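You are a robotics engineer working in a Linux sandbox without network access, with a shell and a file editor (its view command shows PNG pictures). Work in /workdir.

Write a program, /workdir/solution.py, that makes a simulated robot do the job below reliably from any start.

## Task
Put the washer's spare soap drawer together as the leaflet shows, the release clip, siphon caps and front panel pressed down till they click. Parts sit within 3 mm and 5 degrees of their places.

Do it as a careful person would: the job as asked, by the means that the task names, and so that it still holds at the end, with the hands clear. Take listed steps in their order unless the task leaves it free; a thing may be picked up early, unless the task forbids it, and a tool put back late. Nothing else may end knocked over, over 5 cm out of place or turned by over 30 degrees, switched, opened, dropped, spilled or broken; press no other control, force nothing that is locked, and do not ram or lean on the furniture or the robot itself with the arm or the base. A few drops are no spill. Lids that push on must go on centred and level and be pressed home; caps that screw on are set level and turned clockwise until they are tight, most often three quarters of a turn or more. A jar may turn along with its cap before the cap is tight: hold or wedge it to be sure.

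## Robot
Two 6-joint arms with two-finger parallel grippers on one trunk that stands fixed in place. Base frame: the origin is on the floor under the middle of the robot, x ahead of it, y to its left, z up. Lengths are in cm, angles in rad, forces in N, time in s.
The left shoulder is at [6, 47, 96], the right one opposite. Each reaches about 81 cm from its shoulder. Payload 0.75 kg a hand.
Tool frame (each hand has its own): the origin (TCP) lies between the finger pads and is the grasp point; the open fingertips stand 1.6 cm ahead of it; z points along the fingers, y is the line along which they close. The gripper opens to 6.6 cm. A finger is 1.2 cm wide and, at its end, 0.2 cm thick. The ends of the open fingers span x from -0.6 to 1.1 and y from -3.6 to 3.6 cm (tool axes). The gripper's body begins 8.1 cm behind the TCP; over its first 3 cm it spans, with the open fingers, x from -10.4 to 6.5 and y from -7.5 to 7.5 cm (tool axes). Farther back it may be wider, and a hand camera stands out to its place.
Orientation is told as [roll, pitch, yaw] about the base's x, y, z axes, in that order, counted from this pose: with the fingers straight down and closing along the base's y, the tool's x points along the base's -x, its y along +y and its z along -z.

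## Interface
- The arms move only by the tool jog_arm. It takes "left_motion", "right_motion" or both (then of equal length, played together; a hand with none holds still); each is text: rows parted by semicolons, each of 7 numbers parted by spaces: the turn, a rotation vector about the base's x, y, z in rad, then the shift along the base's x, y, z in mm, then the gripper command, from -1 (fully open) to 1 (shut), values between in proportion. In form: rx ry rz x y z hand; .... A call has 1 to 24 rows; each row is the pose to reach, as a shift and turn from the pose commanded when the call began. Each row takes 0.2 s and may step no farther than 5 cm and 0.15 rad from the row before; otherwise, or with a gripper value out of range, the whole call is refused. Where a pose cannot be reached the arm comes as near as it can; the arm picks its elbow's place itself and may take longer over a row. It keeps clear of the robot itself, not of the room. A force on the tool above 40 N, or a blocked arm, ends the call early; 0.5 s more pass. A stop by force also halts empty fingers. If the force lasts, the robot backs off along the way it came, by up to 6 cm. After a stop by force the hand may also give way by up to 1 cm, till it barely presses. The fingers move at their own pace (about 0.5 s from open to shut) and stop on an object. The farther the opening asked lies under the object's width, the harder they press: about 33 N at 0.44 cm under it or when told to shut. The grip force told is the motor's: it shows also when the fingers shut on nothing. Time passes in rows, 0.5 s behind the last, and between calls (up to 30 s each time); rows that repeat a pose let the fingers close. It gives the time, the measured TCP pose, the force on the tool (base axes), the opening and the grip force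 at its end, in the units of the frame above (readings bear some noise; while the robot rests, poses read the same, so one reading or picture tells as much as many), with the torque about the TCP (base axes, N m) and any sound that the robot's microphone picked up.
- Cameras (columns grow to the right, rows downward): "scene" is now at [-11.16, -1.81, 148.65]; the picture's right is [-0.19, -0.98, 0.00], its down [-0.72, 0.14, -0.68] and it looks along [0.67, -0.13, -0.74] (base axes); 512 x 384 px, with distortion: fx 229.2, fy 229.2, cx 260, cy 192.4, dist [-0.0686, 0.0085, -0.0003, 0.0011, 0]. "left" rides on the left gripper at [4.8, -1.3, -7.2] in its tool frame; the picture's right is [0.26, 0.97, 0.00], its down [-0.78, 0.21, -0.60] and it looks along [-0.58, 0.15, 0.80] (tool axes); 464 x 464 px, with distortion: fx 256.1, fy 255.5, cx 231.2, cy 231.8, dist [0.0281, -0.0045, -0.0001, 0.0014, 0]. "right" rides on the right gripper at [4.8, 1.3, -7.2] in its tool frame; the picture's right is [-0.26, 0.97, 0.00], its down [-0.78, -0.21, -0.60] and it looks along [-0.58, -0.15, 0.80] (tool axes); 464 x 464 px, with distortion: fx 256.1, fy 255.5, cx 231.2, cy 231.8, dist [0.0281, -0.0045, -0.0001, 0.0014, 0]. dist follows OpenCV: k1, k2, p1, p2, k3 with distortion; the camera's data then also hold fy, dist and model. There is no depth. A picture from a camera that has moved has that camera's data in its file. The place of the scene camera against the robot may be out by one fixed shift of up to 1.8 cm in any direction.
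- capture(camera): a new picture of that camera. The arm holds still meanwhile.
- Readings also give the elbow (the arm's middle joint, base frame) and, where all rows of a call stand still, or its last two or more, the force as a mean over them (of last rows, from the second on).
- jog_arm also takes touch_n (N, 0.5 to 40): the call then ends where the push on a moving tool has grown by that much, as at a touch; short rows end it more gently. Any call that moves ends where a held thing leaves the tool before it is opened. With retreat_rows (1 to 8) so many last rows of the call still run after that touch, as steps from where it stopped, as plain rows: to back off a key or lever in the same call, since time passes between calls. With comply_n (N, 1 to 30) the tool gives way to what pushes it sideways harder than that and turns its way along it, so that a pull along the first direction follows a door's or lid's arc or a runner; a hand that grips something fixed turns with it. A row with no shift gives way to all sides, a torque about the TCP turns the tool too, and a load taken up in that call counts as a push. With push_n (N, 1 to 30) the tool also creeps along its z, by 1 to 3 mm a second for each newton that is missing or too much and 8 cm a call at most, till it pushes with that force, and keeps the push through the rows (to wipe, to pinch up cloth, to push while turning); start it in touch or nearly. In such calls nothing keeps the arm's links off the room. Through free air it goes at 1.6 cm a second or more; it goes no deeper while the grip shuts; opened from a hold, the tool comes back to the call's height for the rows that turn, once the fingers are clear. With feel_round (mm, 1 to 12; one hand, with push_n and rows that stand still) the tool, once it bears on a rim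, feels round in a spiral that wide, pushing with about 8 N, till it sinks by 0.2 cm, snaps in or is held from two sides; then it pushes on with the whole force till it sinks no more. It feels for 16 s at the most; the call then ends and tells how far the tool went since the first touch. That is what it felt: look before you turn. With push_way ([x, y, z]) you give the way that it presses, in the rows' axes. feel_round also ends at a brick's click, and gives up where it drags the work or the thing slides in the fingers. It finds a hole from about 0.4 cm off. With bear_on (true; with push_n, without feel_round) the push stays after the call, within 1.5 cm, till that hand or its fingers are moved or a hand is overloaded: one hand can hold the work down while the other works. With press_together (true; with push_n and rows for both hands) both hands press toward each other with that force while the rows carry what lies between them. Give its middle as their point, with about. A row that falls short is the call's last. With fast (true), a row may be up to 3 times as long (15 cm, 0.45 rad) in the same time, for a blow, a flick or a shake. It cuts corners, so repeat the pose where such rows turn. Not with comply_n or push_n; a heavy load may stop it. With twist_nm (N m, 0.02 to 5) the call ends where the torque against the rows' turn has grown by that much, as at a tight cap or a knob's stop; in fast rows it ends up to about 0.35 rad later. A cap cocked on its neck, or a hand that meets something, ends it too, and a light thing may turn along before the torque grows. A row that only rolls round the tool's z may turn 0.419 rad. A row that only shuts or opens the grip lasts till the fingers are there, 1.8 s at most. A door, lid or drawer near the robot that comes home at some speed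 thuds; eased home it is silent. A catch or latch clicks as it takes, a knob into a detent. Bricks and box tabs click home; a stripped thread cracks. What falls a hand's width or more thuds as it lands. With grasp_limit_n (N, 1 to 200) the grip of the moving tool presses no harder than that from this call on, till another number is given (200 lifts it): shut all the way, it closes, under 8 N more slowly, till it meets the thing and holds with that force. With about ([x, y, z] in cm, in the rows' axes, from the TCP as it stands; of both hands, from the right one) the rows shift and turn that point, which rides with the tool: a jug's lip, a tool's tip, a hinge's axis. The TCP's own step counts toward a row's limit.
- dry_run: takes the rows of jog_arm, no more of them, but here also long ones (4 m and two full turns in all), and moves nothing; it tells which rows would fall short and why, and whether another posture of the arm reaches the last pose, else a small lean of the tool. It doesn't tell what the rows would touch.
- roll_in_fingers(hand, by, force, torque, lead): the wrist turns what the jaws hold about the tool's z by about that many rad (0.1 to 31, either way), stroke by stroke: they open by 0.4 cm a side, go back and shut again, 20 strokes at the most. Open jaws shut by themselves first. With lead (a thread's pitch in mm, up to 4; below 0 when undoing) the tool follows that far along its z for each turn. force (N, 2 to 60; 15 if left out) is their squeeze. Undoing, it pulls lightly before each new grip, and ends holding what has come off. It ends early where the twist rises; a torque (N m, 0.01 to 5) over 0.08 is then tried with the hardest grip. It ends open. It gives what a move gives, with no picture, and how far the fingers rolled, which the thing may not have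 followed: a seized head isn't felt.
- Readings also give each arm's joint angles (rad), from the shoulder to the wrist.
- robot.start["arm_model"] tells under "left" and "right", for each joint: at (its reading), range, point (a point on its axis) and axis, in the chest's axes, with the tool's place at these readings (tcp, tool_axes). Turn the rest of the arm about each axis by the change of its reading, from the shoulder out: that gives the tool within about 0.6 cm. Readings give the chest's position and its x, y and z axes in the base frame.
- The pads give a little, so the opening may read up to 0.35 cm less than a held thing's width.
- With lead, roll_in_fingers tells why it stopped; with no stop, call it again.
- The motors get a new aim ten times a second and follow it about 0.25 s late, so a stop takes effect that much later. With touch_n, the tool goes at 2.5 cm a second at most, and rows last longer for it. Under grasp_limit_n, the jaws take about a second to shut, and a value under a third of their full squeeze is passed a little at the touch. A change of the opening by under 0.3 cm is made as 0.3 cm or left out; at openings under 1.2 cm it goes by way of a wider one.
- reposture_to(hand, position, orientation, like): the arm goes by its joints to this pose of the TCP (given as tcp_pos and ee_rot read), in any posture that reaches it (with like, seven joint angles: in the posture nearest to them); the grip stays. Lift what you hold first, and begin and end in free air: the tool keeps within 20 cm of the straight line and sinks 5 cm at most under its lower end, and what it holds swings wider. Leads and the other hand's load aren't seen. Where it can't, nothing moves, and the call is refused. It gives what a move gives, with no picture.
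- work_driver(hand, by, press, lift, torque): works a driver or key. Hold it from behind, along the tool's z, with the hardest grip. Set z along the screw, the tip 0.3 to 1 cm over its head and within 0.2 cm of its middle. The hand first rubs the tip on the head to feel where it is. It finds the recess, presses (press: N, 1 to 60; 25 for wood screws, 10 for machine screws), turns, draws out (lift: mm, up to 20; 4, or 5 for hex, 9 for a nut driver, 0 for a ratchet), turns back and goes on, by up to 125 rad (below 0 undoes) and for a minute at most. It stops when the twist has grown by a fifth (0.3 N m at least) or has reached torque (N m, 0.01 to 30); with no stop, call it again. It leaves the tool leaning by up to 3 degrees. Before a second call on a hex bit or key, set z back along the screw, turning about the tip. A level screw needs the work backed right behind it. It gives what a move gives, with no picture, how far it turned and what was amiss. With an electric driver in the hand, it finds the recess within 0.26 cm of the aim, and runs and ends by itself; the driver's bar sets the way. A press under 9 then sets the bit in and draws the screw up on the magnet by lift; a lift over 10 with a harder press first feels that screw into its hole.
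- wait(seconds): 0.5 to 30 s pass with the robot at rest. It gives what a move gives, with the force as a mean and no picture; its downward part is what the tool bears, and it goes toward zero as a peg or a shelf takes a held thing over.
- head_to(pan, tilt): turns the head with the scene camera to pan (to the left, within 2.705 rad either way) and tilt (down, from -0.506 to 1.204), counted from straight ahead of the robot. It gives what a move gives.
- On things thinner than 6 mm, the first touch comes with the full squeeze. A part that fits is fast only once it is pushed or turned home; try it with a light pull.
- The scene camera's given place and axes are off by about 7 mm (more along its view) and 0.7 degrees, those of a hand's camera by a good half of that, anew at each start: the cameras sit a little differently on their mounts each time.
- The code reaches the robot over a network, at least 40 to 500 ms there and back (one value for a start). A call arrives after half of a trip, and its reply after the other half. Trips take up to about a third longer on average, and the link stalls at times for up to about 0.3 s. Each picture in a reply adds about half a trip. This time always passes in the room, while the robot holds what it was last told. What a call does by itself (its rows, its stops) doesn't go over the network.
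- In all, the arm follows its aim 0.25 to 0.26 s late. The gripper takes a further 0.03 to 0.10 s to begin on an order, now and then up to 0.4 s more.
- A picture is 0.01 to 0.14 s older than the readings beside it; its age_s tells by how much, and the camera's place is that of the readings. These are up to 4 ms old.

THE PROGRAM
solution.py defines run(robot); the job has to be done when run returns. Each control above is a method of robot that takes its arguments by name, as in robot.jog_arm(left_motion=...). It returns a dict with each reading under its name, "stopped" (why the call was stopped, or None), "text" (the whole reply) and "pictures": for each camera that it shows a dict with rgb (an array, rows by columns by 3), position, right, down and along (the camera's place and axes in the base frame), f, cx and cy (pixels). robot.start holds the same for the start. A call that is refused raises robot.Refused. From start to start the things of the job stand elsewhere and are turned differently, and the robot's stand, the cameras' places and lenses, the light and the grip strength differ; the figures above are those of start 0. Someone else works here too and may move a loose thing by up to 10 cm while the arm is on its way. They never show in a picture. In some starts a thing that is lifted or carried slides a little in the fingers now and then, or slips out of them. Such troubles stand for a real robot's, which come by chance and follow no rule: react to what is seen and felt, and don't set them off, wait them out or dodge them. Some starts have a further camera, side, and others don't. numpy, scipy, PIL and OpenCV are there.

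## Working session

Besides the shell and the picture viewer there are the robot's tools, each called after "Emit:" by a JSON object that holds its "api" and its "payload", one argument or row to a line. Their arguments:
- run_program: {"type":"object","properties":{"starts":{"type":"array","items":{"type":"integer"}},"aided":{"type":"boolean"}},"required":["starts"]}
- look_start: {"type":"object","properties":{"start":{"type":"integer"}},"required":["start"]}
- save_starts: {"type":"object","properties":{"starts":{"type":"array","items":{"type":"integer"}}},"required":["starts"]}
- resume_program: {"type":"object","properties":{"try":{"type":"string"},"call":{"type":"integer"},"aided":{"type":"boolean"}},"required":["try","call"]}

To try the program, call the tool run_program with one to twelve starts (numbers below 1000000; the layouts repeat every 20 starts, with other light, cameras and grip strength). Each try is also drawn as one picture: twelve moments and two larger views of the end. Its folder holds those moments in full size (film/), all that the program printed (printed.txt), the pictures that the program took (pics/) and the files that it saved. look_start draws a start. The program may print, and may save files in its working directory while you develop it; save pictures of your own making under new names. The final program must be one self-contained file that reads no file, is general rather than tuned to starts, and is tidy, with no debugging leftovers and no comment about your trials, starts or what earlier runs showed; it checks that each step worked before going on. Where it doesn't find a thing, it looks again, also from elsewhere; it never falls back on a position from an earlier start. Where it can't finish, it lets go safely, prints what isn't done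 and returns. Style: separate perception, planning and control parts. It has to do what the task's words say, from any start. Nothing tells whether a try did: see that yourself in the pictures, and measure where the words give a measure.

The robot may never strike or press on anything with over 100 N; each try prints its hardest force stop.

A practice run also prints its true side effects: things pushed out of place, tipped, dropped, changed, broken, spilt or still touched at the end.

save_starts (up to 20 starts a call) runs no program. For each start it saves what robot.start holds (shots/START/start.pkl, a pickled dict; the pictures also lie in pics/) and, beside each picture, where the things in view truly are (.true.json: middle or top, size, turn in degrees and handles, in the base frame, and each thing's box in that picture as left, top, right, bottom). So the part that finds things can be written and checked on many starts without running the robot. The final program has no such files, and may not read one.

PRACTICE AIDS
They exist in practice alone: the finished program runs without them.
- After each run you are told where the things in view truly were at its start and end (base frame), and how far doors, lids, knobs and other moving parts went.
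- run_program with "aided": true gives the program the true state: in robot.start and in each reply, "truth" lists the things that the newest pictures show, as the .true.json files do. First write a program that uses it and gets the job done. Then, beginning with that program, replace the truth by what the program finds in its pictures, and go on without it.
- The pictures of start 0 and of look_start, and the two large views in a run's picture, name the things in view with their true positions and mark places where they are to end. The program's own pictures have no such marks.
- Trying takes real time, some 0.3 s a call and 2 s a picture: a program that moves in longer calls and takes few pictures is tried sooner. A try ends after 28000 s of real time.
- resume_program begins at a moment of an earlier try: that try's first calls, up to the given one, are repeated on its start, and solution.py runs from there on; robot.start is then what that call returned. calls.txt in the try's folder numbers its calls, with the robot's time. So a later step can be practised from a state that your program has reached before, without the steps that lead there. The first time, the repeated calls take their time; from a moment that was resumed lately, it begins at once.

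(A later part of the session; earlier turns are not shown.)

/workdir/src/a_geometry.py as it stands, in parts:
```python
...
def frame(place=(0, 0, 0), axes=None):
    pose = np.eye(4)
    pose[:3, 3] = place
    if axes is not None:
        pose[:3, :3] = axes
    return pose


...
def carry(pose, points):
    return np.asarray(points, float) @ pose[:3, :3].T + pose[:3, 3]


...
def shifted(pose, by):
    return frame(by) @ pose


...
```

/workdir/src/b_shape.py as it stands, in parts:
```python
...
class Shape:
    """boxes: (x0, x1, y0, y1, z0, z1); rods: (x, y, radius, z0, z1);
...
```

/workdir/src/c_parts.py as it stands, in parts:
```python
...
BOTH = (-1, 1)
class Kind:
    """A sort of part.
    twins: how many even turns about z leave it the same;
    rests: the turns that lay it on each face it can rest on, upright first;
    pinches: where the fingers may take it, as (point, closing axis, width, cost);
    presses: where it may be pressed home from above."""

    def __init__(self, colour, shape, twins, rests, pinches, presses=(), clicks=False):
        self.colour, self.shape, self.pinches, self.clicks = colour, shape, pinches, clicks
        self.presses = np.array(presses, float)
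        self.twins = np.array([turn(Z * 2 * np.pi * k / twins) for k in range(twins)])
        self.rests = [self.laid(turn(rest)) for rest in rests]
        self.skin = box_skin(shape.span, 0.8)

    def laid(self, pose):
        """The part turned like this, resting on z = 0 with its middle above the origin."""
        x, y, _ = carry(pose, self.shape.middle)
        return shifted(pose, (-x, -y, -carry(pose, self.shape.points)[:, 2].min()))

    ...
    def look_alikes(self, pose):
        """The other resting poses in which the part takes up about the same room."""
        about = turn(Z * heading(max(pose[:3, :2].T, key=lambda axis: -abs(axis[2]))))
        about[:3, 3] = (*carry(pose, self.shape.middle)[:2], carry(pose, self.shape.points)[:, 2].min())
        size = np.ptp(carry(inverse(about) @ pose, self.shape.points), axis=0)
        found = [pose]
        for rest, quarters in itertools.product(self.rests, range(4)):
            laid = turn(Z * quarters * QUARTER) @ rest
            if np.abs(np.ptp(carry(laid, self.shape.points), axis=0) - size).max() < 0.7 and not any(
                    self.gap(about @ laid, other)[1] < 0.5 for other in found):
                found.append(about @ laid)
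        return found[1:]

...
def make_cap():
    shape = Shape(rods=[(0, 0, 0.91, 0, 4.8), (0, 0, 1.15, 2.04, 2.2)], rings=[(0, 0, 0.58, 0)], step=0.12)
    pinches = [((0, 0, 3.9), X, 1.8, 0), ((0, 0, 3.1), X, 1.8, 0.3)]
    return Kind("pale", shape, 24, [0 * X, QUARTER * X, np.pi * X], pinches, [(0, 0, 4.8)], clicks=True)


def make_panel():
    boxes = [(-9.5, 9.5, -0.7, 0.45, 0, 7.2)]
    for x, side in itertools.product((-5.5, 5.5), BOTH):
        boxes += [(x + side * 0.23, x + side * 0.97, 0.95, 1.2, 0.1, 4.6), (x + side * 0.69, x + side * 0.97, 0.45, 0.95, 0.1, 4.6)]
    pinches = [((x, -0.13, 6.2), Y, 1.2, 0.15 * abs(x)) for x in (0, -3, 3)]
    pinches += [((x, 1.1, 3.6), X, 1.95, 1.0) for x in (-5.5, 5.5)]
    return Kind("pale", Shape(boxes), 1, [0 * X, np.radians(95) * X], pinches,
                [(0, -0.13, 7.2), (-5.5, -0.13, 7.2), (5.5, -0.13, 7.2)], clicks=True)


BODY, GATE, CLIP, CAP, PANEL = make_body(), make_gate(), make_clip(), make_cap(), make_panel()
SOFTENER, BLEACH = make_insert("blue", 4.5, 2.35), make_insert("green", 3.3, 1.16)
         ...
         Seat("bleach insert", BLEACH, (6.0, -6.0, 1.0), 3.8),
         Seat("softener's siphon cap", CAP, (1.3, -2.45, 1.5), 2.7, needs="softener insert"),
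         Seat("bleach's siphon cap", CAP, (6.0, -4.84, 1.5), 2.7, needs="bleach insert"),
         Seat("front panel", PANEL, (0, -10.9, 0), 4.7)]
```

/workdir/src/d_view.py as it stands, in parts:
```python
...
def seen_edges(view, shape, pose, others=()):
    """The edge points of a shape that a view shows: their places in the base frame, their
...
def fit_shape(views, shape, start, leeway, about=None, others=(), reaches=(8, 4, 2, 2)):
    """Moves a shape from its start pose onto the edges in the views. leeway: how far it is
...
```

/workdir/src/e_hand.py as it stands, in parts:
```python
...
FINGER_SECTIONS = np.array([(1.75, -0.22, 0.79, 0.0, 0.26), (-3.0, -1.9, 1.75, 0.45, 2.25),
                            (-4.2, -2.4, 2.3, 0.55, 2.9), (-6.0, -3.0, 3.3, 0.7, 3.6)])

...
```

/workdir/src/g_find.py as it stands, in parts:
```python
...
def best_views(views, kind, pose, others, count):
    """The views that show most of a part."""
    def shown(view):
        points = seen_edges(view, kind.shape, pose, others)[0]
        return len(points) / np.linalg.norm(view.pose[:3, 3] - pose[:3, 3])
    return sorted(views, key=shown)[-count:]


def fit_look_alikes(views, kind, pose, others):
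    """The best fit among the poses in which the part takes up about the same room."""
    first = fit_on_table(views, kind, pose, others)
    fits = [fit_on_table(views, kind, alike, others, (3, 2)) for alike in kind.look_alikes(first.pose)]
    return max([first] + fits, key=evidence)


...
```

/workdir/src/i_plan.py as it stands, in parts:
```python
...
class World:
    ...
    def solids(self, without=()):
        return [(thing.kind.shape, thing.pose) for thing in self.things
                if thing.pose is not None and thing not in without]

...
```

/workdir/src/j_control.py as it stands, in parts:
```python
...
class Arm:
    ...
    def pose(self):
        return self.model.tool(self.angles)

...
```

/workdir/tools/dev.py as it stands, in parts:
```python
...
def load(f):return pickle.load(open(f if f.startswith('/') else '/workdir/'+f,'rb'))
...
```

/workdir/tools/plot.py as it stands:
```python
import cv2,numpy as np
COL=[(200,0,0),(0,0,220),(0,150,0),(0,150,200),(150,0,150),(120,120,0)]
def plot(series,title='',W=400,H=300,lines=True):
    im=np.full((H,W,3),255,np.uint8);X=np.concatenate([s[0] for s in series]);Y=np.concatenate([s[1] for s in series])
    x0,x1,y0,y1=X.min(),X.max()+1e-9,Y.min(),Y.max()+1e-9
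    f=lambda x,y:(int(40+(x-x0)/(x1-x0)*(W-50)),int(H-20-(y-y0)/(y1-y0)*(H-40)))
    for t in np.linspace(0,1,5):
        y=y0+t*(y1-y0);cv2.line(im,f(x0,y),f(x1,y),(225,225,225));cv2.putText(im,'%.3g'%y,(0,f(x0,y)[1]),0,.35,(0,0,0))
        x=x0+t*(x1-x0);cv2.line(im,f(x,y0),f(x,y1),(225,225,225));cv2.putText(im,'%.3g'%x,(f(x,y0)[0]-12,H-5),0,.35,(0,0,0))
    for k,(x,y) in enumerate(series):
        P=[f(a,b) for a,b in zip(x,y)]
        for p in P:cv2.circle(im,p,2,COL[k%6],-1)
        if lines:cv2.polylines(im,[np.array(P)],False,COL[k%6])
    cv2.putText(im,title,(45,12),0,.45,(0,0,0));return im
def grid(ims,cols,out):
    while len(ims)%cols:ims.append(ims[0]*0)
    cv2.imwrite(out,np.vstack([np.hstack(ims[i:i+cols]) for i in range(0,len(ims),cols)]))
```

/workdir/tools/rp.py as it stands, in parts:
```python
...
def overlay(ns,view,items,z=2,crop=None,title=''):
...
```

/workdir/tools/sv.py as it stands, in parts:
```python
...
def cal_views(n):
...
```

```bash
cd /workdir && cat src/j_control.py src/k_job.py
```

```text
# ======================================================================================
# Control: one arm with soft, sticky joints
# ======================================================================================

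SAG = np.array([0, 22, 6, 0, 1, 0]) * 1e-3           # where joints come to rest beyond their aim,
DRAG = np.array([2, 15, 6, 4, 3, 3]) * 1e-3          # and how far they trail it
STIFFNESS = np.array([150, 280, 260, 40, 115, 20])   # N m per rad
BACK_OFF = np.array([12, -45, -25, 30, 40, 25]) * 1e-3


class Stopped(Exception):
    """A move ended early."""


class Link:
    """The robot, its latest reply, and the clicks it has heard."""

    def __init__(self, robot):
        self.robot, self.reply, self.clicks = robot, robot.start, 0

    def call(self, name, **arguments):
        reply = getattr(self.robot, name)(**arguments)
        self.clicks += "click" in reply["text"]
        if "left_tcp_pos" in reply:
            self.reply = reply
        return reply


class Arm:
    def __init__(self, link, side, model):
        self.link, self.side, self.model = link, side, model
        self.aim = self.angles
        self.adrift = True                  # whether the aim is only roughly known
        self.ways = np.ones(6)              # the way each joint last moved
        self.asked_opening = WIDEST

    @property
    def angles(self):
        return joint_angles(self.side, read_pose(self.side, self.link.reply))

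    @property
    def pose(self):
        return self.model.tool(self.angles)

    @property
    def opening(self):
        return self.link.reply[self.side + "_width"]

    @property
    def force(self):
        return np.array(self.link.reply[self.side + "_ft_force"])

    def play(self, aims):
        """Sends joint aims, one for each row or more where the step is long."""
        grip = np.clip(1 - 2 * self.asked_opening / WIDEST, -1, 1)
        steps = [self.aim]
        for aim in aims:
            length, angle = gap(tool_pose(self.side, steps[-1]), tool_pose(self.side, aim))
            steps += list(np.linspace(steps[-1], aim, 2 + int(max(length / 4, angle / 0.135)))[1:])
        for first in range(1, len(steps), 24):
            origin = tool_pose(self.side, self.aim)
            poses = [tool_pose(self.side, aim) for aim in steps[first:first + 24]]
            rows = [(*turn_of(pose @ inverse(origin)), *(10 * (pose - origin)[:3, 3]), grip) for pose in poses]
            motion = "; ".join(" ".join(f"{value:.5f}" for value in row) for row in rows)
            stopped = self.link.call("jog_arm", **{self.side + "_motion": motion})["stopped"]
            self.aim = steps[first + len(rows) - 1]
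            if stopped:
                self.aim, self.adrift = self.angles, True
                raise Stopped(stopped)

    def follow(self, path, pace=2.5):
        """Goes along joint angles at up to `pace` cm a row, easing in and out, with the aim
        set off so that sag and friction cancel."""
        path = np.array(path)
        poses = [tool_pose(self.side, angles) for angles in path]
        lengths = [np.hypot(*(np.array(gap(a, b)) * (1, 20))) + 1e-6 for a, b in zip(poses, poses[1:])]
        marks = np.r_[0, np.cumsum(lengths)]
        speeds = np.minimum(1, np.arange(1, int(marks[-1] / pace) + 3) / 3)
        speeds = np.r_[np.minimum(speeds, speeds[::-1]), 0.1]
        places = np.cumsum(speeds) / speeds.sum() * marks[-1]
        rows = np.column_stack([np.interp(places, marks, joint) for joint in path.T])
        aims, turned_at = [], path[0]
        for angles in rows:
            moved = angles - turned_at
            self.ways = np.where(np.abs(moved) > 0.003, np.sign(moved), self.ways)
            turned_at = np.where(moved * self.ways > 0, angles, turned_at)
            aims.append(angles - SAG + DRAG * self.ways)
        self.play(aims)

    def slide(self, pose, pace=1.2):
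        """Goes in a straight line, as far as the arm reaches."""
        start = self.pose
        path = self.model.angles(np.array([between(start, pose, share) for share in np.linspace(0, 1, 9)]))
        path = list(itertools.takewhile(lambda angles: np.all(np.abs(angles - path[0]) < 1.5), path))
        self.follow(path + path[-1:], pace)

    def anchor(self, angles):
        """Makes the aim known again, by a move to angles that are close by."""
        aim = angles - SAG
        pose = tool_pose(self.side, aim)
        orientation = Rotation.from_matrix(pose[:3, :3] @ FINGERS_DOWN).as_euler("xyz")
        like = np.insert(aim * mirror(self.side), 2, 0)
        self.link.call("reposture_to", hand=self.side, position=pose[:3, 3].tolist(),
                       orientation=orientation.tolist(), like=like.tolist())
        self.aim, self.adrift = aim, False

    def settle(self, pose, point, tolerance, tries=6):
        """Brings a point that rides on the tool to where it is at this pose. Small steps stick,
        so each try backs all joints off and eases them in again. Returns the miss."""
        goal, target = self.model.angles(pose), carry(pose, point)
        moves = jacobian(self.model.frames(goal), target)[3:5]
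        signs = np.array([(a, 1, b, c, d, 1) for a, b, c, d in itertools.product(BOTH, repeat=4) if b > 0 or a > 0])
        back_off = min(signs * BACK_OFF, key=lambda off: np.linalg.norm(moves @ (off * (1, 0.35, 1, 1, 1, 1))) + 10 * off[2])
        self.ways = -np.sign(back_off)
        aim = goal - SAG + DRAG * self.ways * (1, 1, 0.3, 0.7, 0.5, 0.5)
        for attempt in range(tries):
            self.play([aim + share * back_off for share in (0.6, 1, 1, 0.5, 0.2, 0.07, 0, 0)])
            miss = carry(self.pose, point) - target
            if np.linalg.norm(miss * (1, 1, 0.4)) < tolerance:
                break
            aim = aim - (self.angles - goal) * (0.7 if attempt == 0 else 0.45)
        return miss

    def shift(self, by):
        """Moves the aim by a short way, keeping what it is set off by."""
        angles = self.angles
        step = self.model.angles(shifted(self.model.tool(angles), by)) - angles
        self.play([self.aim + 0.6 * step, self.aim + step])

    def lower(self, pose, point, trace=False):
        """Sinks straight to a pose in short steps, steering a point that rides on the tool.
        Ends early where the tool is held up. Returns the miss."""
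        target, lag = carry(pose, point), 0.0
        for _ in range(30):
            miss = carry(self.pose, point) - target
            if miss[2] < 0.08 or lag > 0.6:
                break
            step = min(0.5, max(0.12, miss[2]))
            aside = 0.4 * miss[:2] * (np.linalg.norm(miss[:2]) > 0.06)
            self.shift((*-aside, -step))
            lag = max(0, lag + step - miss[2] + (carry(self.pose, point) - target)[2])
            if trace:
                print("   ", carry(self.pose, point) - target, round(lag, 2), self.force)
        return miss

    def rise(self, height):
        self.slide(shifted(self.pose, height * Z))

    def push(self, point, force):
        """Aims so that, where the tool is held up at a point that rides on it, it presses
        straight down there with about this force."""
        angles = self.angles
        frames = self.model.frames(angles)
        torques = -force * jacobian(frames, carry(frames[-1], point))[5] / 100
        aim = angles - SAG + DRAG * (0, 1, 0, 0, 0, 0) + torques / STIFFNESS
        self.play([(self.aim + aim) / 2, aim, aim])

    def set_opening(self, opening):
        self.asked_opening = opening
        self.play([self.aim])


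# ======================================================================================
# The job
# ======================================================================================

OUTWARD = {"left": 1, "right": -1}


class Setback(Exception):
    """A step did not go as planned; the things are looked at anew."""


class Job:
    def __init__(self, robot):
        self.link, self.world = Link(robot), World()
        self.arms = {side: Arm(self.link, side, ArmModel(side, GIVEN_MOUNT[side])) for side in SIDES}
        self.eyes = Eyes(self.link, self.arms, self.world)
        self.busy = set(SIDES)              # the arms that are not parked
        self.load = self.held = None        # the part in a hand, and its pose in the tool's frame

    # ---- getting about

    def travel(self, arm, goal, parking=False):
        """Takes a hand, with what it holds, over everything to the goal's joint angles."""
        if not parking:
            for side in self.busy - {arm.side}:
                self.park(self.arms[side])
            self.busy.add(arm.side)
        if arm.adrift:
            arm.anchor(arm.angles)
        points = hand_points(round(max(arm.opening, arm.asked_opening), 1))
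        if self.load:
            points = np.concatenate([points, carry(self.held, self.load.kind.skin)])
        path = arched_path(self.world, arm.model, arm.angles, goal, points, [self.load])
        if path is None:
            raise Setback("no free way")
        arm.follow(path, 2.5 if self.load else 3.5)

    def park(self, arm):
        self.travel(arm, joint_angles(arm.side, frame((26, 38 * OUTWARD[arm.side], 103), FINGERS_DOWN)), parking=True)
        self.busy.discard(arm.side)

    def look_at(self, arm, target, distance, unlike=(), **options):
        goal = choose_viewpoint(self.world, arm.model, np.array(target, float), distance, arm.angles,
                                [view.pose for view in unlike], **options)
        if goal is None:
            return []
        arm.asked_opening = WIDEST
        self.travel(arm, goal)
        return [self.eyes.look(arm)]

    # ---- finding things

    def survey(self):
        """Each hand looks at the body and round it from several sides."""
        world, views = self.world, []
        for side, arm in self.arms.items():
            own, out = [], OUTWARD[side]
            for x, y in ((46, 5 + 4 * out), (42, 20 * out), (50, -5 * out), (32, 0), (52, 28 * out)):
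                if world.body.pose is None:
                    own += self.look_at(arm, (x, y, world.table), 32, own)
                    self.eyes.search_body(own[-1])
            if world.body.pose is None:
                raise Setback("the drawer's body is not to be seen")
            for number, (x, y, distance) in enumerate(((-4, 3, 30), (-14, 14, 26), (2, 16, 26), (-14, 2, 26), (0, 0, 22),
                                                       (-4, 8, 24), (-6, 0, 26), (-4, 6, 28), (-6, 4, 24), (-3, 3, 26))):
                if number < 6 or sum(sighting[0] == side for sighting in self.eyes.sightings) < 6:
                    for view in self.look_at(arm, world.body.middle + (x, y * out, 0), distance, own):
                        self.eyes.search_body(view)
                        own.append(view)
            views += own
        self.eyes.calibrate(views)
        self.eyes.find_parts(views, remap=True)
        self.search(views)

    def search(self, views=()):
        """Looks, each time where least has been seen, till all things are found."""
        world, views = self.world, list(views)
        for turn_number in range(14):
            missing = [thing for thing in world.things if thing.pose is None]
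            if not missing:
                return
            spot = least_seen(world, views, missing[0].last_seen)
            sides = sorted(SIDES, key=lambda side: np.linalg.norm(spot - SHOULDER[side]) - 10 * (side in self.busy))
            views += (self.look_at(self.arms[sides[0]], spot, 22, views[-2:], elevations=(1.15, 1.4))
                      or self.look_at(self.arms[sides[1]], spot, 24, views[-2:]))
            if len(views) > 2:
                self.eyes.find_parts(views)

    # ---- taking and placing

    def pick(self, part, hold):
        arm, world = self.arms[hold.side], self.world
        arm.asked_opening = hold.opening
        self.travel(arm, arm.model.angles(shifted(hold.tool, HOVER * Z)))
        if not self.eyes.confirm(part, self.eyes.look(arm)):
            part.lose()
            raise Setback(f"the {part.name} is no longer there")
        shift, angle = part.kind.gap(part.pose, hold.pose)
        print("  seen", round(shift, 2), round(angle, 3))
        if shift > 0.6 or angle > 0.15:
            raise Setback(f"the {part.name} stands otherwise")
        part.pose = part.pose @ hold.twin
        tool = part.pose @ hold.grasp.pose
        arm.settle(shifted(tool, HOVER * Z), PINCH, 0.15)
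        miss = arm.lower(tool, PINCH)
        arm.set_opening(0)
        print("  miss", miss, "opening", arm.opening, hold.grasp.width)
        held = None
        if abs(arm.opening - hold.grasp.width + 0.1) < 0.4:
            held = self.eyes.track_held(part, self.eyes.look(arm), inverse(arm.pose) @ part.pose, on_table=True)
        if held is None:
            self.let_go(arm, hold.opening, HOVER)
            part.lose()
            raise Setback(f"the {part.name} is not in the fingers")
        self.load, self.held, part.views = part, held, []
        arm.rise(HOVER)

    def let_go(self, arm, opening, rise):
        arm.set_opening(opening)
        if self.load:
            self.load.pose, self.load = arm.pose @ self.held, None
        arm.rise(rise)

    def look_at_load(self, arm):
        view = self.eyes.look(arm)
        held = self.eyes.track_held(self.load, view, self.held)
        if held is None:
            raise Setback(f"the {self.load.name} is not seen in the fingers")
        print("  held change", (inverse(self.held) @ held)[:3, 3], turn_of(inverse(self.held) @ held) * 57.3)
        self.held, self.load.pose = held, view.tool @ held
        return view

    def set_down(self, hold):
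        arm, part = self.arms[hold.side], self.load

        def tool(height):
            return shifted(hold.pose @ hold.twin, height * Z) @ inverse(self.held)

        self.travel(arm, arm.model.angles(tool(HOVER)))
        self.look_at_load(arm)
        arm.settle(tool(1.2), self.held[:3, 3], 0.2)
        print("  down", arm.lower(tool(-0.15), self.held[:3, 3]), arm.force)
        self.let_go(arm, hold.opening, HOVER)
        part.pose = part.kind.rested(part.pose, self.world.table)

    def insert(self, seat, hold):
        arm, part, world = self.arms[hold.side], self.load, self.world

        def tool(height):
            return shifted(world.body.pose @ seat.pose @ hold.twin, height * Z) @ inverse(self.held)

        def miss():
            return (arm.pose @ self.held)[:3, 3] - (world.body.pose @ seat.pose)[:3, 3]

        def look():
            before = world.body.pose
            if not self.eyes.track_body(self.look_at_load(arm)):
                raise Setback("the drawer's body is no longer there")
            print("  body change", (world.body.pose - before)[:3, 3], "miss", miss())

        self.travel(arm, arm.model.angles(tool(seat.guided + 2.5)))
        look()
        for _ in range(4):
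            arm.settle(tool(seat.guided + 0.45), self.held[:3, 3], 0.05)
            look()
            if np.linalg.norm(miss()[:2]) < 0.08:
                break
        print("  lower", arm.lower(tool(hold.drop), self.held[:3, 3], trace=part.kind.clicks), arm.force)
        clicks = self.link.clicks
        if not hold.drop:
            for force in (8, 14, 20, 26, 32, 38) if part.kind.clicks else (5,):
                arm.push(self.held[:3, 3], force)
                print("  push", force, miss(), arm.force, self.link.clicks)
                if self.link.clicks > clicks:
                    break
        self.eyes.look(arm)
        arm.push(self.held[:3, 3], 0)
        self.let_go(arm, hold.grasp.loose, seat.guided + 1 - hold.drop)
        part.pose, part.seat = world.body.pose @ seat.pose, seat
        view = self.eyes.look(arm)
        print("  tracked", self.eyes.track_body(view))
        found = self.eyes.seating(part, seat, [view])
        print("  seating", found is not None and (found[:3, 3], turn_of(found) * 57.3))

    def fill(self, seat):
        world = self.world
        for _ in range(6):
            self.search()
            loose = [part for part in world.parts if part.kind is seat.kind and part.pose is not None and not part.seat]
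            plans = [(part, *Transfer(world, self.eyes.models, part, seat).plan()) for part in loose]
            part, holds, cost = min(plans, key=lambda plan: plan[2])
            print(seat.name, round(cost, 1), [(hold.side, round(57.3 * tilt(hold.tool)), hold.grasp.width, float(hold.drop)) for hold in holds])
            if not holds:
                return
            try:
                self.pick(part, holds[0])
                if len(holds) > 2:
                    self.set_down(holds[1])
                else:
                    return self.insert(seat, holds[1])
            except Setback as setback:
                print(setback)
                if self.load:
                    raise


def run(robot):
    job = Job(robot)
    job.survey()
    for seat in SEATS:
        job.fill(seat)
    for arm in job.arms.values():
        job.park(arm)
```

```bash
cd /workdir && cat tools/rp.py tools/sv.py tools/plansim.py; ls tools runs; ls /tmp/*.pkl /tmp/*.py
```

```text
"""replay(dir, patch=None, src=None): runs the recorded solution (or src) against the recorded replies; returns its namespace"""
import pickle,sys,glob,os,re,traceback,io,contextlib
os.environ['OMP_NUM_THREADS']='1'
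import numpy as np,cv2
class End(BaseException):pass
class Fake:
    class Refused(Exception):pass
    def __init__(s,log,upto):s.log=log;s.start=log[0][2];s.i=0;s.upto=upto
    def __getattr__(s,name):
        def call(**k):
            s.i+=1
            if s.i>=min(len(s.log),s.upto) :raise End('end at %d'%s.i)
            if s.log[s.i][0]!=name:raise End(f'diverged at {s.i}: {name} vs {s.log[s.i][0]}')
            if isinstance(s.log[s.i][2],str):raise s.Refused(s.log[s.i][2])
            return s.log[s.i][2]
        return call
def replay(d,patch=None,src=False,upto=10**9,quiet=True):
    d=glob.glob('/workdir/runs/'+d)[0]
    code=''.join(open(f).read() for f in sorted(glob.glob('/workdir/src/*.py'))) if src else open(d+'/solution.py').read().split('# ---- development only')[0]
    ns={};exec(compile(code,'sol','exec'),ns);f=Fake(pickle.load(open(d+'/rec.pkl','rb')),upto);ns['fake']=f
    J=ns['Job'];i0=J.__init__
    def init(s,r):i0(s,r);ns['job']=s
    J.__init__=init
    if patch:patch(ns)
    np.set_printoptions(precision=2,suppress=True,linewidth=200)
    if quiet:ns['print']=lambda *a,**k:None
    try:ns['run'](f)
    except (End,Exception) as e:
        tb=e.__traceback__;ns['frames']={}
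        while tb:ns['frames'][tb.tb_frame.f_code.co_name]=tb.tb_frame.f_locals;tb=tb.tb_next
        print('replay:',repr(e))
    return ns
def overlay(ns,view,items,z=2,crop=None,title=''):
    im=view.rgb[:,:,::-1].copy();im[view.blocked]*=0.8
    im=np.clip((im/np.percentile(im,99))**0.8*230,0,255)
    im=cv2.resize(im.astype(np.uint8),None,fx=z,fy=z,interpolation=cv2.INTER_CUBIC);allp=[]
    for k,(sh,T) in enumerate(items):
        px=ns['seen_edges'](view,sh,T,[o for j,o in enumerate(items) if j!=k])[1];allp.append(px)
        for u,v in px:cv2.circle(im,(int(((u+.5)*z-.5)*16),int(((v+.5)*z-.5)*16)),11,[(255,255,0),(0,255,255),(255,0,255),(0,0,255)][min(k,3)],-1,cv2.LINE_AA,4)
    if crop:
        c=np.array(crop[1:]) if len(crop)>1 else (allp[0].min(0)+allp[0].max(0))/2 if len(allp[0]) else np.array([232,232])
        im=cv2.getRectSubPix(im,(int(crop[0]*z),)*2,tuple(np.round(c*z)-.5))
    cv2.putText(im,title,(5,16),0,.5,(0,255,255),1);return im
def sheet(ims,cols,out='/workdir/v/a.png'):
    ims=list(ims)
    while len(ims)%cols:ims.append(ims[0]*0)
    cv2.imwrite(out,np.vstack([np.hstack(ims[i:i+cols]) for i in range(0,len(ims),cols)]))
exec(open('/workdir/tools/dev.py').read())
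import time
KEY={'drawer body':'body','detergent gate':'gate','release clip':'clip','softener insert':'softener','bleach insert':'bleach','siphon cap':'siphon','front panel':'panel'}
def true_pose(t,kind):
    R=turn(Z*np.radians(t['yaw']))@turn(X*np.radians(t['tilt'])) if kind is not CAP else turn(Z*np.radians(t['yaw']))@turn(Y*np.radians(t['tilt']))@turn(Z*QUARTER)
    return shifted(kind.laid(R),(*t['centre'][:2],74))
def true_things(n):
    D={(t['name'],tuple(t['centre'])):t for f in sorted(glob.glob(f'/workdir/shots/{n}/pics/*.true.json')) for t in json.load(open(f))['things']};T=list(D.values())
    w=World()
    for th in w.things:
        t=[t for t in T if KEY[th.name] in t['name']][0];T.remove(t);th.pose=true_pose(t,th.kind)
    return w
LAY=[0,1,2,3,4,6,8,9,11,15,17,18,19]
def survey_views(n):
    R=load(glob.glob(f'/workdir/runs/01[23]_start{n}/rec.pkl')[0]);S=R[0][2]
    pics={h:[o['pictures'][h] for nm,k,o in R if nm=='capture' and k['camera']==h] for h in SIDES};V=[];M={}
    for h in SIDES:
        f=find_mount([View(p) for p in pics[h][:4]],GIVEN_MOUNT[h]);M[h]=ArmModel(h,f.pose)
        off=np.array(S['pictures'][h]['position'])-(read_pose(h,S)@GIVEN_MOUNT[h])[:3,3]
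        for p in pics[h]:
            v=View(p);v.side=h;v.angles=joint_angles(h,shifted(v.pose,-off)@inverse(GIVEN_MOUNT[h]));v.pose=M[h].camera(v.angles);v.blocked=finger_mask(v,f.pose,6.6);V.append(v)
    return V,M
def cal_views(n):
    R=load(glob.glob(f'/workdir/runs/01[23]_start{n}/rec.pkl')[0]);vs,ms,tb,B=load(f'/tmp/cal{n}.pkl');V=[]
    for o,(h,q,T) in zip([o for nm,k,o in R if nm=='capture'],vs):
        v=View(o['pictures'][h]);v.side=h;v.angles=q;v.pose=T;v.blocked=finger_mask(v,ms[h][0],6.6);V.append(v)
    w=true_things(n);G=B@inverse(w.body.pose)
    for t in w.things:t.pose=G@t.pose
    w.table=tb
    return V,w,{h:ArmModel(h,*ms[h]) for h in ms}
exec(open('/workdir/tools/dev.py').read())
import time
KEY={'drawer body':'body','detergent gate':'gate','release clip':'clip','softener insert':'softener','bleach insert':'bleach','siphon cap':'siphon','front panel':'panel'}
def true_pose(t,kind):
    R=turn(Z*np.radians(t['yaw']))@turn(X*np.radians(t['tilt'])) if kind is not CAP else turn(Z*np.radians(t['yaw']))@turn(Y*np.radians(t['tilt']))@turn(Z*QUARTER)
    return shifted(kind.laid(R),(*t['centre'][:2],74))
class G:
    def __init__(s,y):s.y=y
    def room(s,p):return np.minimum.reduce([p[...,0]-21,65-p[...,0],p[...,1]-s.y+26,s.y+27-p[...,1]])
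def true_world(n):
    D={(t['name'],tuple(t['centre'])):t for f in sorted(glob.glob(f'/workdir/shots/{n}/pics/*.true.json')) for t in json.load(open(f))['things']};T=list(D.values())
    w=World();w.clutter=Shape([(0,1,0,1,0,1)]);w.leaflet=66
    for th in w.things:
        t=[t for t in T if KEY[th.name] in t['name']][0];T.remove(t);th.pose=true_pose(t,th.kind)
    w.ground=G(w.body.pose[1,3]);return w
if __name__=='__main__':
    M={h:ArmModel(h,GIVEN_MOUNT[h]) for h in SIDES}
    for n in map(int,sys.argv[1:]):
        w=true_world(n);s=''
        for th,seat in zip(w.parts,SEATS):
            t=time.time();ch,c=Transfer(w,M,th,seat).plan()
            s+=f'{seat.name[:4]} {c:.1f}['+' '.join(f'{h.side[0]}{np.degrees(tilt(h.tool)):.0f}' for h in ch)+(f' w{ch[-1].grasp.width} d{ch[-1].drop}' if ch else '')+f'] {time.time()-t:.0f}s; '
            th.pose=w.body.pose@seat.pose;th.seat=seat
        print(n,s,flush=True)
runs:
002_start1
003_start0
004_start0
005_start0
006_start0
007_start0
007_start2
008_start0
008_start12
008_start5
009_start3
009_start7
010_start3
010_start7
011_start3
012_start0
012_start1
013_start11
013_start15
013_start17
013_start18
013_start19
013_start2
013_start3
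013_start4
013_start6
013_start8
013_start9
014_start3
015_start3
016_start8

tools:
base.py
crop.py
dev.py
dump.py
fitparts.py
m.py
mk.sh
models.py
par.json
plansim.py
plot.py
rec.py
rp.py
sv.py
x1.py
x2.py
x3.py
x4.py
x5.py
xb.py
/tmp/a.py
/tmp/b1.py
/tmp/b2.py
/tmp/b3.py
/tmp/ba.py
/tmp/bodyitems.pkl
/tmp/cal.pkl
/tmp/cal.py
/tmp/cal0.pkl
/tmp/cal1.pkl
/tmp/cal11.pkl
/tmp/cal15.pkl
/tmp/cal17.pkl
/tmp/cal18.pkl
/tmp/cal19.pkl
/tmp/cal2.pkl
/tmp/cal2.py
/tmp/cal3.pkl
/tmp/cal4.pkl
/tmp/cal6.pkl
/tmp/cal8.pkl
/tmp/cal9.pkl
/tmp/f1.py
/tmp/f2.py
/tmp/f3.py
/tmp/fing.pkl
/tmp/fitb.py
/tmp/g0.pkl
/tmp/g1.pkl
/tmp/g11.pkl
/tmp/g15.pkl
/tmp/g17.pkl
/tmp/g18.pkl
/tmp/g19.pkl
/tmp/g2.pkl
/tmp/g3.pkl
/tmp/g4.pkl
/tmp/g6.pkl
/tmp/g8.pkl
/tmp/g9.pkl
/tmp/items.pkl
/tmp/j.py
/tmp/lay.py
/tmp/m.py
/tmp/models.py
/tmp/mount0.pkl
/tmp/mount1.pkl
/tmp/mount10.pkl
/tmp/mount11.pkl
/tmp/mount12.pkl
/tmp/mount13.pkl
/tmp/mount14.pkl
/tmp/mount15.pkl
/tmp/mount16.pkl
/tmp/mount17.pkl
/tmp/mount18.pkl
/tmp/mount19.pkl
/tmp/mount2.pkl
/tmp/mount3.pkl
/tmp/mount4.pkl
/tmp/mount5.pkl
/tmp/mount6.pkl
/tmp/mount7.pkl
/tmp/mount8.pkl
/tmp/mount9.pkl
/tmp/pan.pkl
/tmp/r.py
/tmp/r1.py
/tmp/r2.py
/tmp/t.py
/tmp/t1.py
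/tmp/t2.py
/tmp/t3.py
/tmp/t4.py
/tmp/t5.py
/tmp/t6.py
/tmp/t7.py
/tmp/t8.py
/tmp/x.pkl
/tmp/z.py
/tmp/z2.py
/tmp/z3.py
```

View /workdir/start0/pics/000_scene.png

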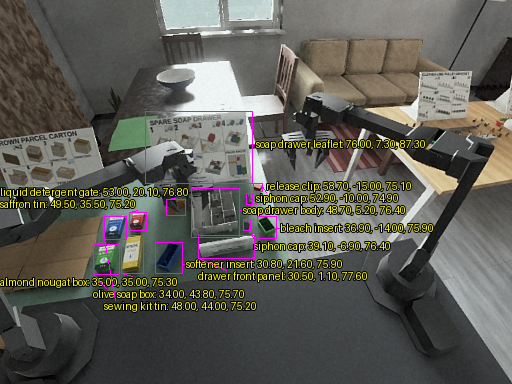

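```bash
cd /workdir && cat tools/dev.py && cat > /tmp/lay2.py <<'E'
import glob,json
for n in range(20):
    D={(t['name'],tuple(t['centre'])):t for f in sorted(glob.glob(f'/workdir/shots/{n}/pics/*.true.json')) for t in json.load(open(f))['things']}
    s=''
    for t in sorted(D.values(),key=lambda t:t['name']):
        s+=f"{t['name'].split()[-1][:5] if 'insert' not in t['name'] else t['name'][:5]}({t['centre'][0]:.0f},{t['centre'][1]:.0f},{t.get('yaw',0):.0f}{'' if abs(t.get('tilt',0))<5 else ',T%.0f'%t['tilt']}) "
    print(n,s)
E
python3 /tmp/lay2.py
```

```text
import sys,glob,pickle,json,os
sys.path.insert(0,'/workdir/tools')
exec(''.join(open(f).read() for f in sorted(glob.glob('/workdir/src/*.py'))))
np.set_printoptions(precision=2,suppress=True,linewidth=200)
def load(f):return pickle.load(open(f if f.startswith('/') else '/workdir/'+f,'rb'))
def overlay(view,items,z=2,crop=None,title='',gain=True):
    im=view.rgb[:,:,::-1].copy();im[view.blocked]*=0.7
    if gain:im=np.clip((im/np.percentile(im,99))**0.8*230,0,255)
    im=cv2.resize(im.astype(np.uint8),None,fx=z,fy=z,interpolation=cv2.INTER_CUBIC);allp=[]
    for k,(sh,T) in enumerate(items):
        px=seen_edges(view,sh,T,[o for j,o in enumerate(items) if j!=k])[1];allp.append(px)
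        for u,v in px:cv2.circle(im,(int(((u+.5)*z-.5)*16),int(((v+.5)*z-.5)*16)),12,[(0,0,255),(0,255,255),(255,0,255),(255,255,0)][k%4],-1,cv2.LINE_AA,4)
    if crop:
        c=np.array(crop[1:]) if len(crop)>1 else (allp[0].min(0)+allp[0].max(0))/2 if len(allp[0]) else np.array([232,232])
        im=cv2.getRectSubPix(im,(int(crop[0]*z),)*2,tuple(np.round(c*z)-.5))
    cv2.putText(im,title,(5,16),0,.5,(0,255,255),1);return im
from plot import plot,grid
def gauss_newton(f,x,n,groups,size=6,iters=8,scale=.6,nprior=0):
    "x: n shared params, then blocks; groups: block index of each residual (-1 none)"
    x=np.array(x,float)
    for it in range(iters):
        r=f(x);J=np.zeros((len(r),len(x)));m=np.flatnonzero(groups>=0)
        for j in range(n):
            y=x.copy();y[j]+=1e-5;J[:,j]=(f(y)-r)/1e-5
        for j in range(size):
            y=x.copy();y[n+j::size]+=1e-6;J[m,n+groups[m]*size+j]=((f(y)-r)/1e-6)[m]
        w=1/(1+(r/scale)**2);w[:nprior]=1;H=J.T*w@J+1e-6*np.eye(len(x));x-=np.linalg.solve(H,J.T@(w*r))
    return x,f(x),np.sqrt(np.diag(np.linalg.inv(H)))*.5
0 box(35,35,-88) bleac(37,-14,108) panel(30,1,-89) gate(53,20,124) box(34,44,-88) clip(59,-15,-35) tin(50,36,-95) tin(48,44,-92) cap(39,-7,-20) cap(53,-10,0,T90) body(49,5,-88) leafl(76,7,-92) softe(31,22,63) 
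1 box(35,35,-88) bleac(34,-12,-84) panel(31,3,89,T95) gate(40,9,106) box(34,44,-88) clip(50,-3,90) tin(50,36,-95) tin(48,44,-92) cap(43,-12,-105,T90) cap(54,-14,-100,T90) body(56,12,3) leafl(76,6,-90) softe(40,22,-43) 
2 box(35,35,-88) bleac(27,-1,44) panel(34,7,-90) gate(35,-10,49) box(34,44,-88) clip(55,-12,-143) tin(50,36,-95) tin(48,44,-92) cap(46,-10,-147,T90) cap(59,-7,32) body(49,6,-81) leafl(74,6,-84) softe(32,23,158) 
3 box(35,35,-88) bleac(31,18,-136) panel(32,2,-113) gate(59,27,79) box(34,44,-88) clip(62,-16,-43) tin(50,36,-95) tin(48,44,-92) cap(53,-5,18) cap(46,-17,-20) body(49,7,-87) leafl(78,6,-90) softe(42,26,54) 
4 box(35,25,-88) bleac(32,-20,-57) panel(31,-1,-76) gate(33,13,172) box(34,34,-88) clip(59,-23,-100) tin(50,26,-95) cap(55,-18,-5) cap(46,-22,-127,T90) body(49,-1,79) softe(48,14,-83) 
5 box(35,35,-88) bleac(34,-13,4) panel(38,2,-90) gate(57,24,113) box(34,44,-88) clip(51,-8,-102) tin(50,36,-95) tin(48,44,-92) cap(34,-5,-28) cap(56,-14,-3) body(52,7,-89) softe(36,20,92) 
6 box(35,35,-88) bleac(34,-14,112) panel(33,5,-90) gate(31,21,119) box(34,44,-88) clip(52,-8,174) tin(50,36,-95) cap(40,-5,36,T90) cap(59,-13,21) body(49,12,-68) softe(27,-3,-158) 
7 box(35,35,-88) bleac(31,-14,168) panel(34,2,-75) gate(51,22,-20) box(34,44,-88) clip(62,-12,110) tin(50,36,-95) tin(48,44,-92) cap(43,-9,26) cap(49,-15,29,T90) body(50,3,-92) softe(32,18,-115) 
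8 box(40,30,-88) bleac(45,-19,-166) panel(39,-0,89,T95) gate(32,14,88) box(39,39,-88) clip(60,-15,142) tin(54,30,-95) cap(55,-14,0) cap(58,-20,-33) body(57,2,-99) softe(54,21,-75) 
9 box(35,35,-88) bleac(30,-9,12) panel(35,10,-87) gate(41,25,89) box(34,44,-88) clip(61,-9,-127) tin(50,36,-95) tin(48,44,-92) cap(44,-10,9) cap(46,-14,32) body(51,7,-163) leafl(76,10,-90) softe(28,11,-167) 
10 box(40,30,-88) bleac(34,-18,-42) panel(36,5,-89) gate(44,22,-136) box(39,39,-88) clip(59,-15,-105) tin(54,30,-95) tin(53,39,-92) cap(40,-6,20) cap(54,-21,6) body(54,-1,-88) softe(44,14,-91) 
11 box(35,30,-88) bleac(32,-21,-105) panel(35,3,-63) gate(49,18,-50) box(34,39,-88) clip(60,-19,124) tin(50,30,-95) tin(48,39,-92) cap(55,-19,5) cap(47,-18,-7) body(54,1,-173) leafl(76,0,-89) softe(34,20,138) 
12 box(35,40,-88) bleac(33,-7,110) panel(34,8,-79) gate(50,28,-107) box(34,49,-88) clip(60,-6,-155) tin(50,40,-95) cap(44,-6,47,T90) cap(50,-7,10) body(51,12,-89) softe(33,29,-12) 
13 box(35,35,-88) bleac(36,-13,-97) panel(32,4,-83) gate(45,21,-15) box(34,44,-88) clip(57,-12,127) tin(50,36,-95) tin(48,44,-92) cap(44,-13,-14) cap(51,-12,-11) body(50,3,-92) leafl(75,11,-90) softe(25,10,173) 
14 box(35,30,-88) bleac(35,-18,-43) panel(30,-3,-72) gate(61,17,-126) box(34,39,-88) clip(56,-17,167) tin(50,30,-95) cap(44,-18,22) cap(52,-21,11) body(48,-0,-104) leafl(76,0,-93) softe(31,19,-96) 
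15 box(35,45,-88) bleac(40,-5,82) panel(34,12,87,T95) gate(44,36,-116) box(34,54,-88) clip(60,4,152) tin(50,46,-95) tin(48,54,-92) cap(48,4,-31) cap(53,2,-68,T90) body(50,18,-90) leafl(76,20,-92) softe(27,21,18) 
16 box(35,35,-88) bleac(33,-13,120) panel(29,7,-92) gate(30,27,48) box(34,44,-88) clip(52,-8,-126) tin(50,36,-95) tin(48,44,-92) cap(47,-9,16) cap(60,-15,-8) body(48,7,-99) leafl(74,10,-96) softe(40,26,17) 
17 box(35,25,-88) bleac(39,-21,-84) panel(32,-7,81,T95) gate(54,12,20) box(34,34,-88) clip(55,-21,105) tin(50,26,-95) cap(50,-18,-3) cap(48,-25,-22) body(53,-5,-93) softe(35,15,-52) 
18 box(40,30,-88) bleac(39,-10,-116) panel(35,6,72,T95) gate(58,22,111) box(39,39,-88) clip(61,-18,-96) tin(54,30,-95) tin(53,39,-92) cap(46,-12,12) cap(47,-17,26) body(57,0,-100) softe(46,21,-94) 
19 box(35,35,-88) bleac(35,-14,170) panel(30,1,105,T95) gate(48,24,170) box(34,44,-88) clip(58,-14,-120) tin(50,36,-95) tin(48,44,-92) cap(43,-7,-15) cap(46,-13,75,T90) body(50,7,0) leafl(75,14,-85) softe(33,19,139) 
```

```bash
cd /workdir && export OMP_NUM_THREADS=1 && cat > /tmp/t9.py <<'E'
exec(open('/workdir/tools/sv.py').read())
ims=[]
for n in (1,2,4,6,15,19):
    V,w,M=cal_views(n)
    for th in w.parts:
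        if th.kind is CAP and abs(th.pose[2,2])<0.5:
            o=w.solids([th]);vs=best_views(V,CAP,th.pose,o,6)
            f=fit_look_alikes(vs,CAP,th.pose,o)
            f=fit_shape(vs,CAP.shape,f.pose,[.1,.1,.1,.5,.5,.5],frame(carry(f.pose,CAP.shape.middle)),o,(6,3,2,2))
            print(n,carry(f.pose,CAP.shape.middle)[2]-w.table,np.degrees(np.arcsin(f.pose[2,2])),round(f.share,2))
            ims.append(overlay(vs[-1],[(CAP.shape,f.pose)],3,(90,)));ims.append(overlay(vs[-1],[(Shape([(0,.01,0,.01,0,.01)]),f.pose)],3,(90,*(seen_edges(vs[-1],CAP.shape,f.pose)[1].mean(0)))))
while len(ims)%4:ims.append(ims[0]*0)
cv2.imwrite('/workdir/v/a.png',np.vstack([np.hstack(ims[i:i+4]) for i in range(0,len(ims),4)]))
E
python3 /tmp/t9.py; grep -o '"name": "siphon cap[^}]*' shots/1/pics/000_scene.true.json | head -3; python3 -c "
import json
for t in json.load(open('/workdir/shots/1/pics/000_scene.true.json'))['things']:
    if 'cap' in t['name'] or 'panel' in t['name']: print(t)"
```

```text
1 0.8785923199937287 -0.7607529056269626 0.48
1 0.8267234256185816 -1.6105638159534077 0.51
2 0.8319147957971609 -0.5216489153956771 0.5
4 0.7816951882680172 -2.443335540624721 0.48
6 0.862058275950389 0.09218426639267399 0.5
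15 0.8625964629570433 0.3021506181611325 0.53
19 0.8369765295314266 -1.5756668468025954 0.55
"name": "siphon cap", "centre": [43.0, -11.8, 74.9], "size": [1.8, 1.8, 4.8], "yaw": -105.0, "tilt": 90, "foot_top_z": [74.0, 75.8]
"name": "siphon cap", "centre": [53.6, -14.2, 74.9], "size": [1.8, 1.8, 4.8], "yaw": -100.0, "tilt": 90, "foot_top_z": [74.0, 75.8]
{'name': 'siphon cap', 'centre': [43.0, -11.8, 74.9], 'size': [1.8, 1.8, 4.8], 'yaw': -105.0, 'tilt': 90, 'foot_top_z': [74.0, 75.8]}
{'name': 'siphon cap', 'centre': [53.6, -14.2, 74.9], 'size': [1.8, 1.8, 4.8], 'yaw': -100.0, 'tilt': 90, 'foot_top_z': [74.0, 75.8]}
{'name': 'drawer front panel', 'centre': [31.1, 3.4, 75.2], 'size': [19.0, 2.4, 7.2], 'yaw': 89.0, 'tilt': 95, 'foot_top_z': [73.7, 76.7], 'box': [241, 271, 268, 306]}
```

View /workdir/v/a.png

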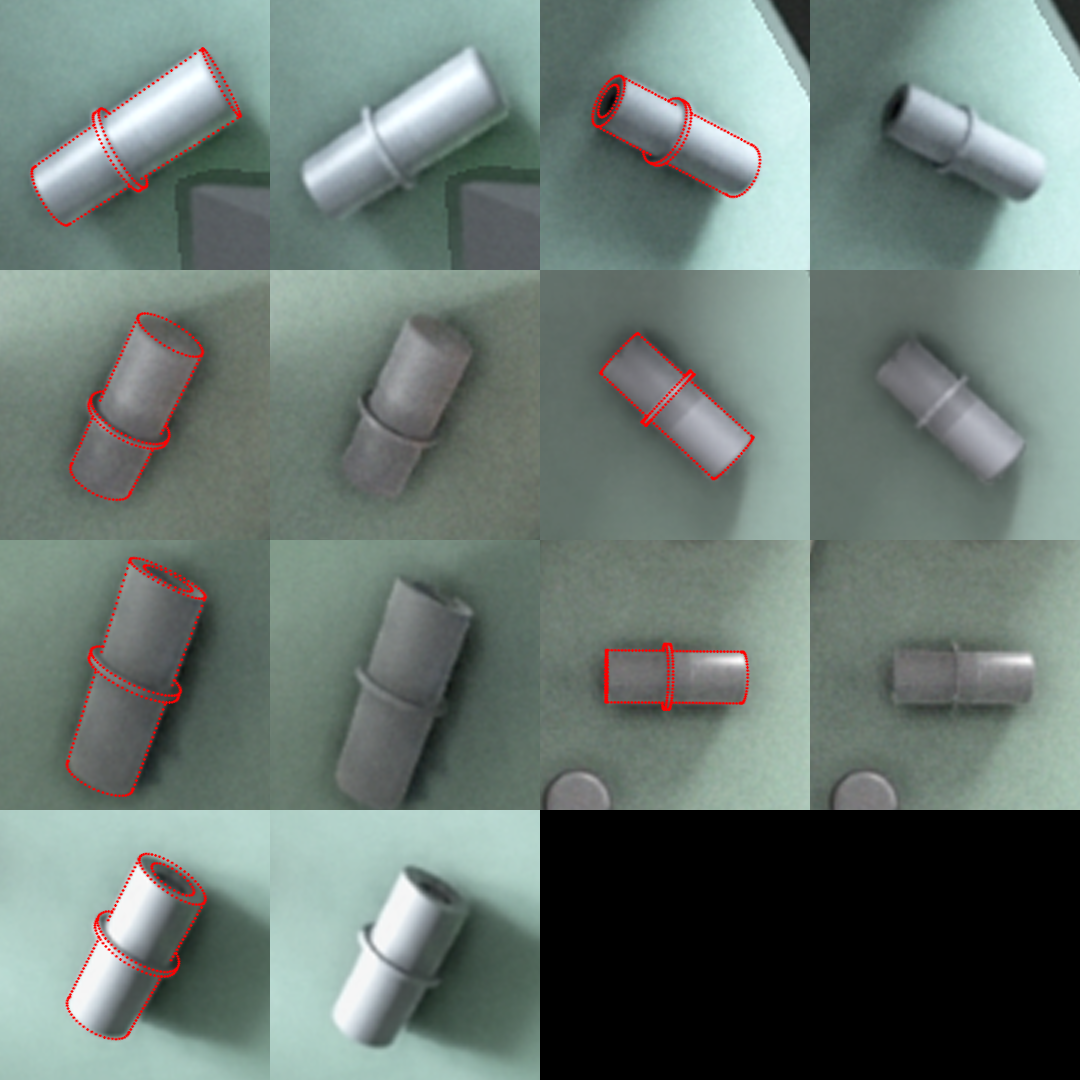

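```bash
cd /workdir && cp -r src /tmp/src_old && python3 - <<'E'
import re
def sub(f,a,b,n=1):
    s=open(f).read(); assert s.count(a)>=1,(f,a); open(f,'w').write(s.replace(a,b) if n==0 else s.replace(a,b,n))
f='src/c_parts.py'
sub(f,'''    presses: where it may be pressed home from above."""

    def __init__(self, colour, shape, twins, rests, pinches, presses=(), clicks=False):
        self.colour, self.shape, self.pinches, self.clicks = colour, shape, pinches, clicks
        self.presses = np.array(presses, float)
''','''    presses: where it may be pressed home from above;
    core: what it rests on, if not its whole shape;
    telling: the side from which its edges tell most, if there is one."""

    def __init__(self, colour, shape, twins, rests, pinches, presses=(), clicks=False, core=None, telling=0 * X):
        self.colour, self.shape, self.pinches, self.clicks = colour, shape, pinches, clicks
        self.presses, self.core, self.telling = np.array(presses, float), (core or shape).points, telling
''')
sub(f,"return shifted(pose, (-x, -y, -carry(pose, self.shape.points)[:, 2].min()))","return shifted(pose, (-x, -y, -carry(pose, self.core)[:, 2].min()))")
sub(f,"about[:3, 3] = (*carry(pose, self.shape.middle)[:2], carry(pose, self.shape.points)[:, 2].min())","about[:3, 3] = (*carry(pose, self.shape.middle)[:2], carry(pose, self.core)[:, 2].min())")
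sub(f,'''    shape = Shape(rods=[(0, 0, 0.91, 0, 4.8), (0, 0, 1.15, 2.04, 2.2)], rings=[(0, 0, 0.58, 0)], step=0.12)
''','''    tube, collar = (0, 0, 0.91, 0, 4.8), (0, 0, 1.15, 2.04, 2.2)
    shape = Shape(rods=[tube, collar], rings=[(0, 0, 0.58, 0)], step=0.12)
''')
sub(f,'''pinches, [(0, 0, 4.8)], clicks=True)''','''pinches, [(0, 0, 4.8)],
                clicks=True, core=Shape(rods=[tube]))''')
s=open(f).read()
i=s.index('def make_panel');j=s.index('BODY, GATE')
s=s[:i]+'''def make_panel():
    boxes = [(-9.45, 9.45, -0.87, 0.5, 0, 7.15), (-5.5, 5.5, -1.2, -0.87, 1.6, 3.2)]
    for x, side in itertools.product((-5.5, 5.5), BOTH):
        boxes += [(x + side * 0.23, x + side * 0.97, 0.93, 1.2, 0, 4.55), (x + side * 0.69, x + side * 0.97, 0.5, 0.93, 0, 4.55)]
    pinches = [((x, -0.19, 6.2), Y, 1.4, 0.15 * abs(x)) for x in (0, -3, 3)]
    pinches += [((x, 1.1, 3.6), X, 1.95, 1.0) for x in (-5.5, 5.5)]
    return Kind("pale", Shape(boxes), 1, [0 * X, np.radians(95) * X], pinches,
                [(x, -0.19, 7.15) for x in (0, -5.5, 5.5)], clicks=True, telling=Y)


'''+s[j:]
s=s.replace("(1.3, -2.45, 1.5)","(1.3, -2.45, 1.6)").replace("(6.0, -4.84, 1.5)","(6.0, -4.84, 1.6)").replace(", 2.7, needs",", 2.6, needs")
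open(f,'w').write(s)
sub('src/e_hand.py',"(-4.2, -2.4, 2.3, 0.55, 2.9), (-6.0, -3.0, 3.3, 0.7, 3.6)","(-4.2, -2.4, 2.3, 0.55, 4.2), (-6.0, -3.0, 3.3, 0.7, 4.2)")
E
cat > /tmp/t10.py <<'E'
exec(open('/workdir/tools/sv.py').read())
V,w,M=cal_views(3)
v=V[0];v2=V[-1]
ims=[overlay(u,[(BODY.shape,w.body.pose)],1) for u in (v,v2)]
cv2.imwrite('/workdir/v/a.png',np.hstack(ims))
print(v.blocked.mean())
E
OMP_NUM_THREADS=1 python3 /tmp/t10.py; grep -n "Seat(" src/c_parts.py
```

```text
0.27913663049940546
142:SEATS = [Seat("detergent gate", GATE, (-4.7, 3.35, 0.4), 3.2),
143:         Seat("release clip", CLIP, (1.3, 6.35, 2.6), 0.9),
144:         Seat("softener insert", SOFTENER, (1.3, -4.8, 1.0), 3.8),
145:         Seat("bleach insert", BLEACH, (6.0, -6.0, 1.0), 3.8),
146:         Seat("softener's siphon cap", CAP, (1.3, -2.45, 1.6), 2.6, needs="softener insert"),
147:         Seat("bleach's siphon cap", CAP, (6.0, -4.84, 1.6), 2.6, needs="bleach insert"),
148:         Seat("front panel", PANEL, (0, -10.9, 0), 4.7)]
```

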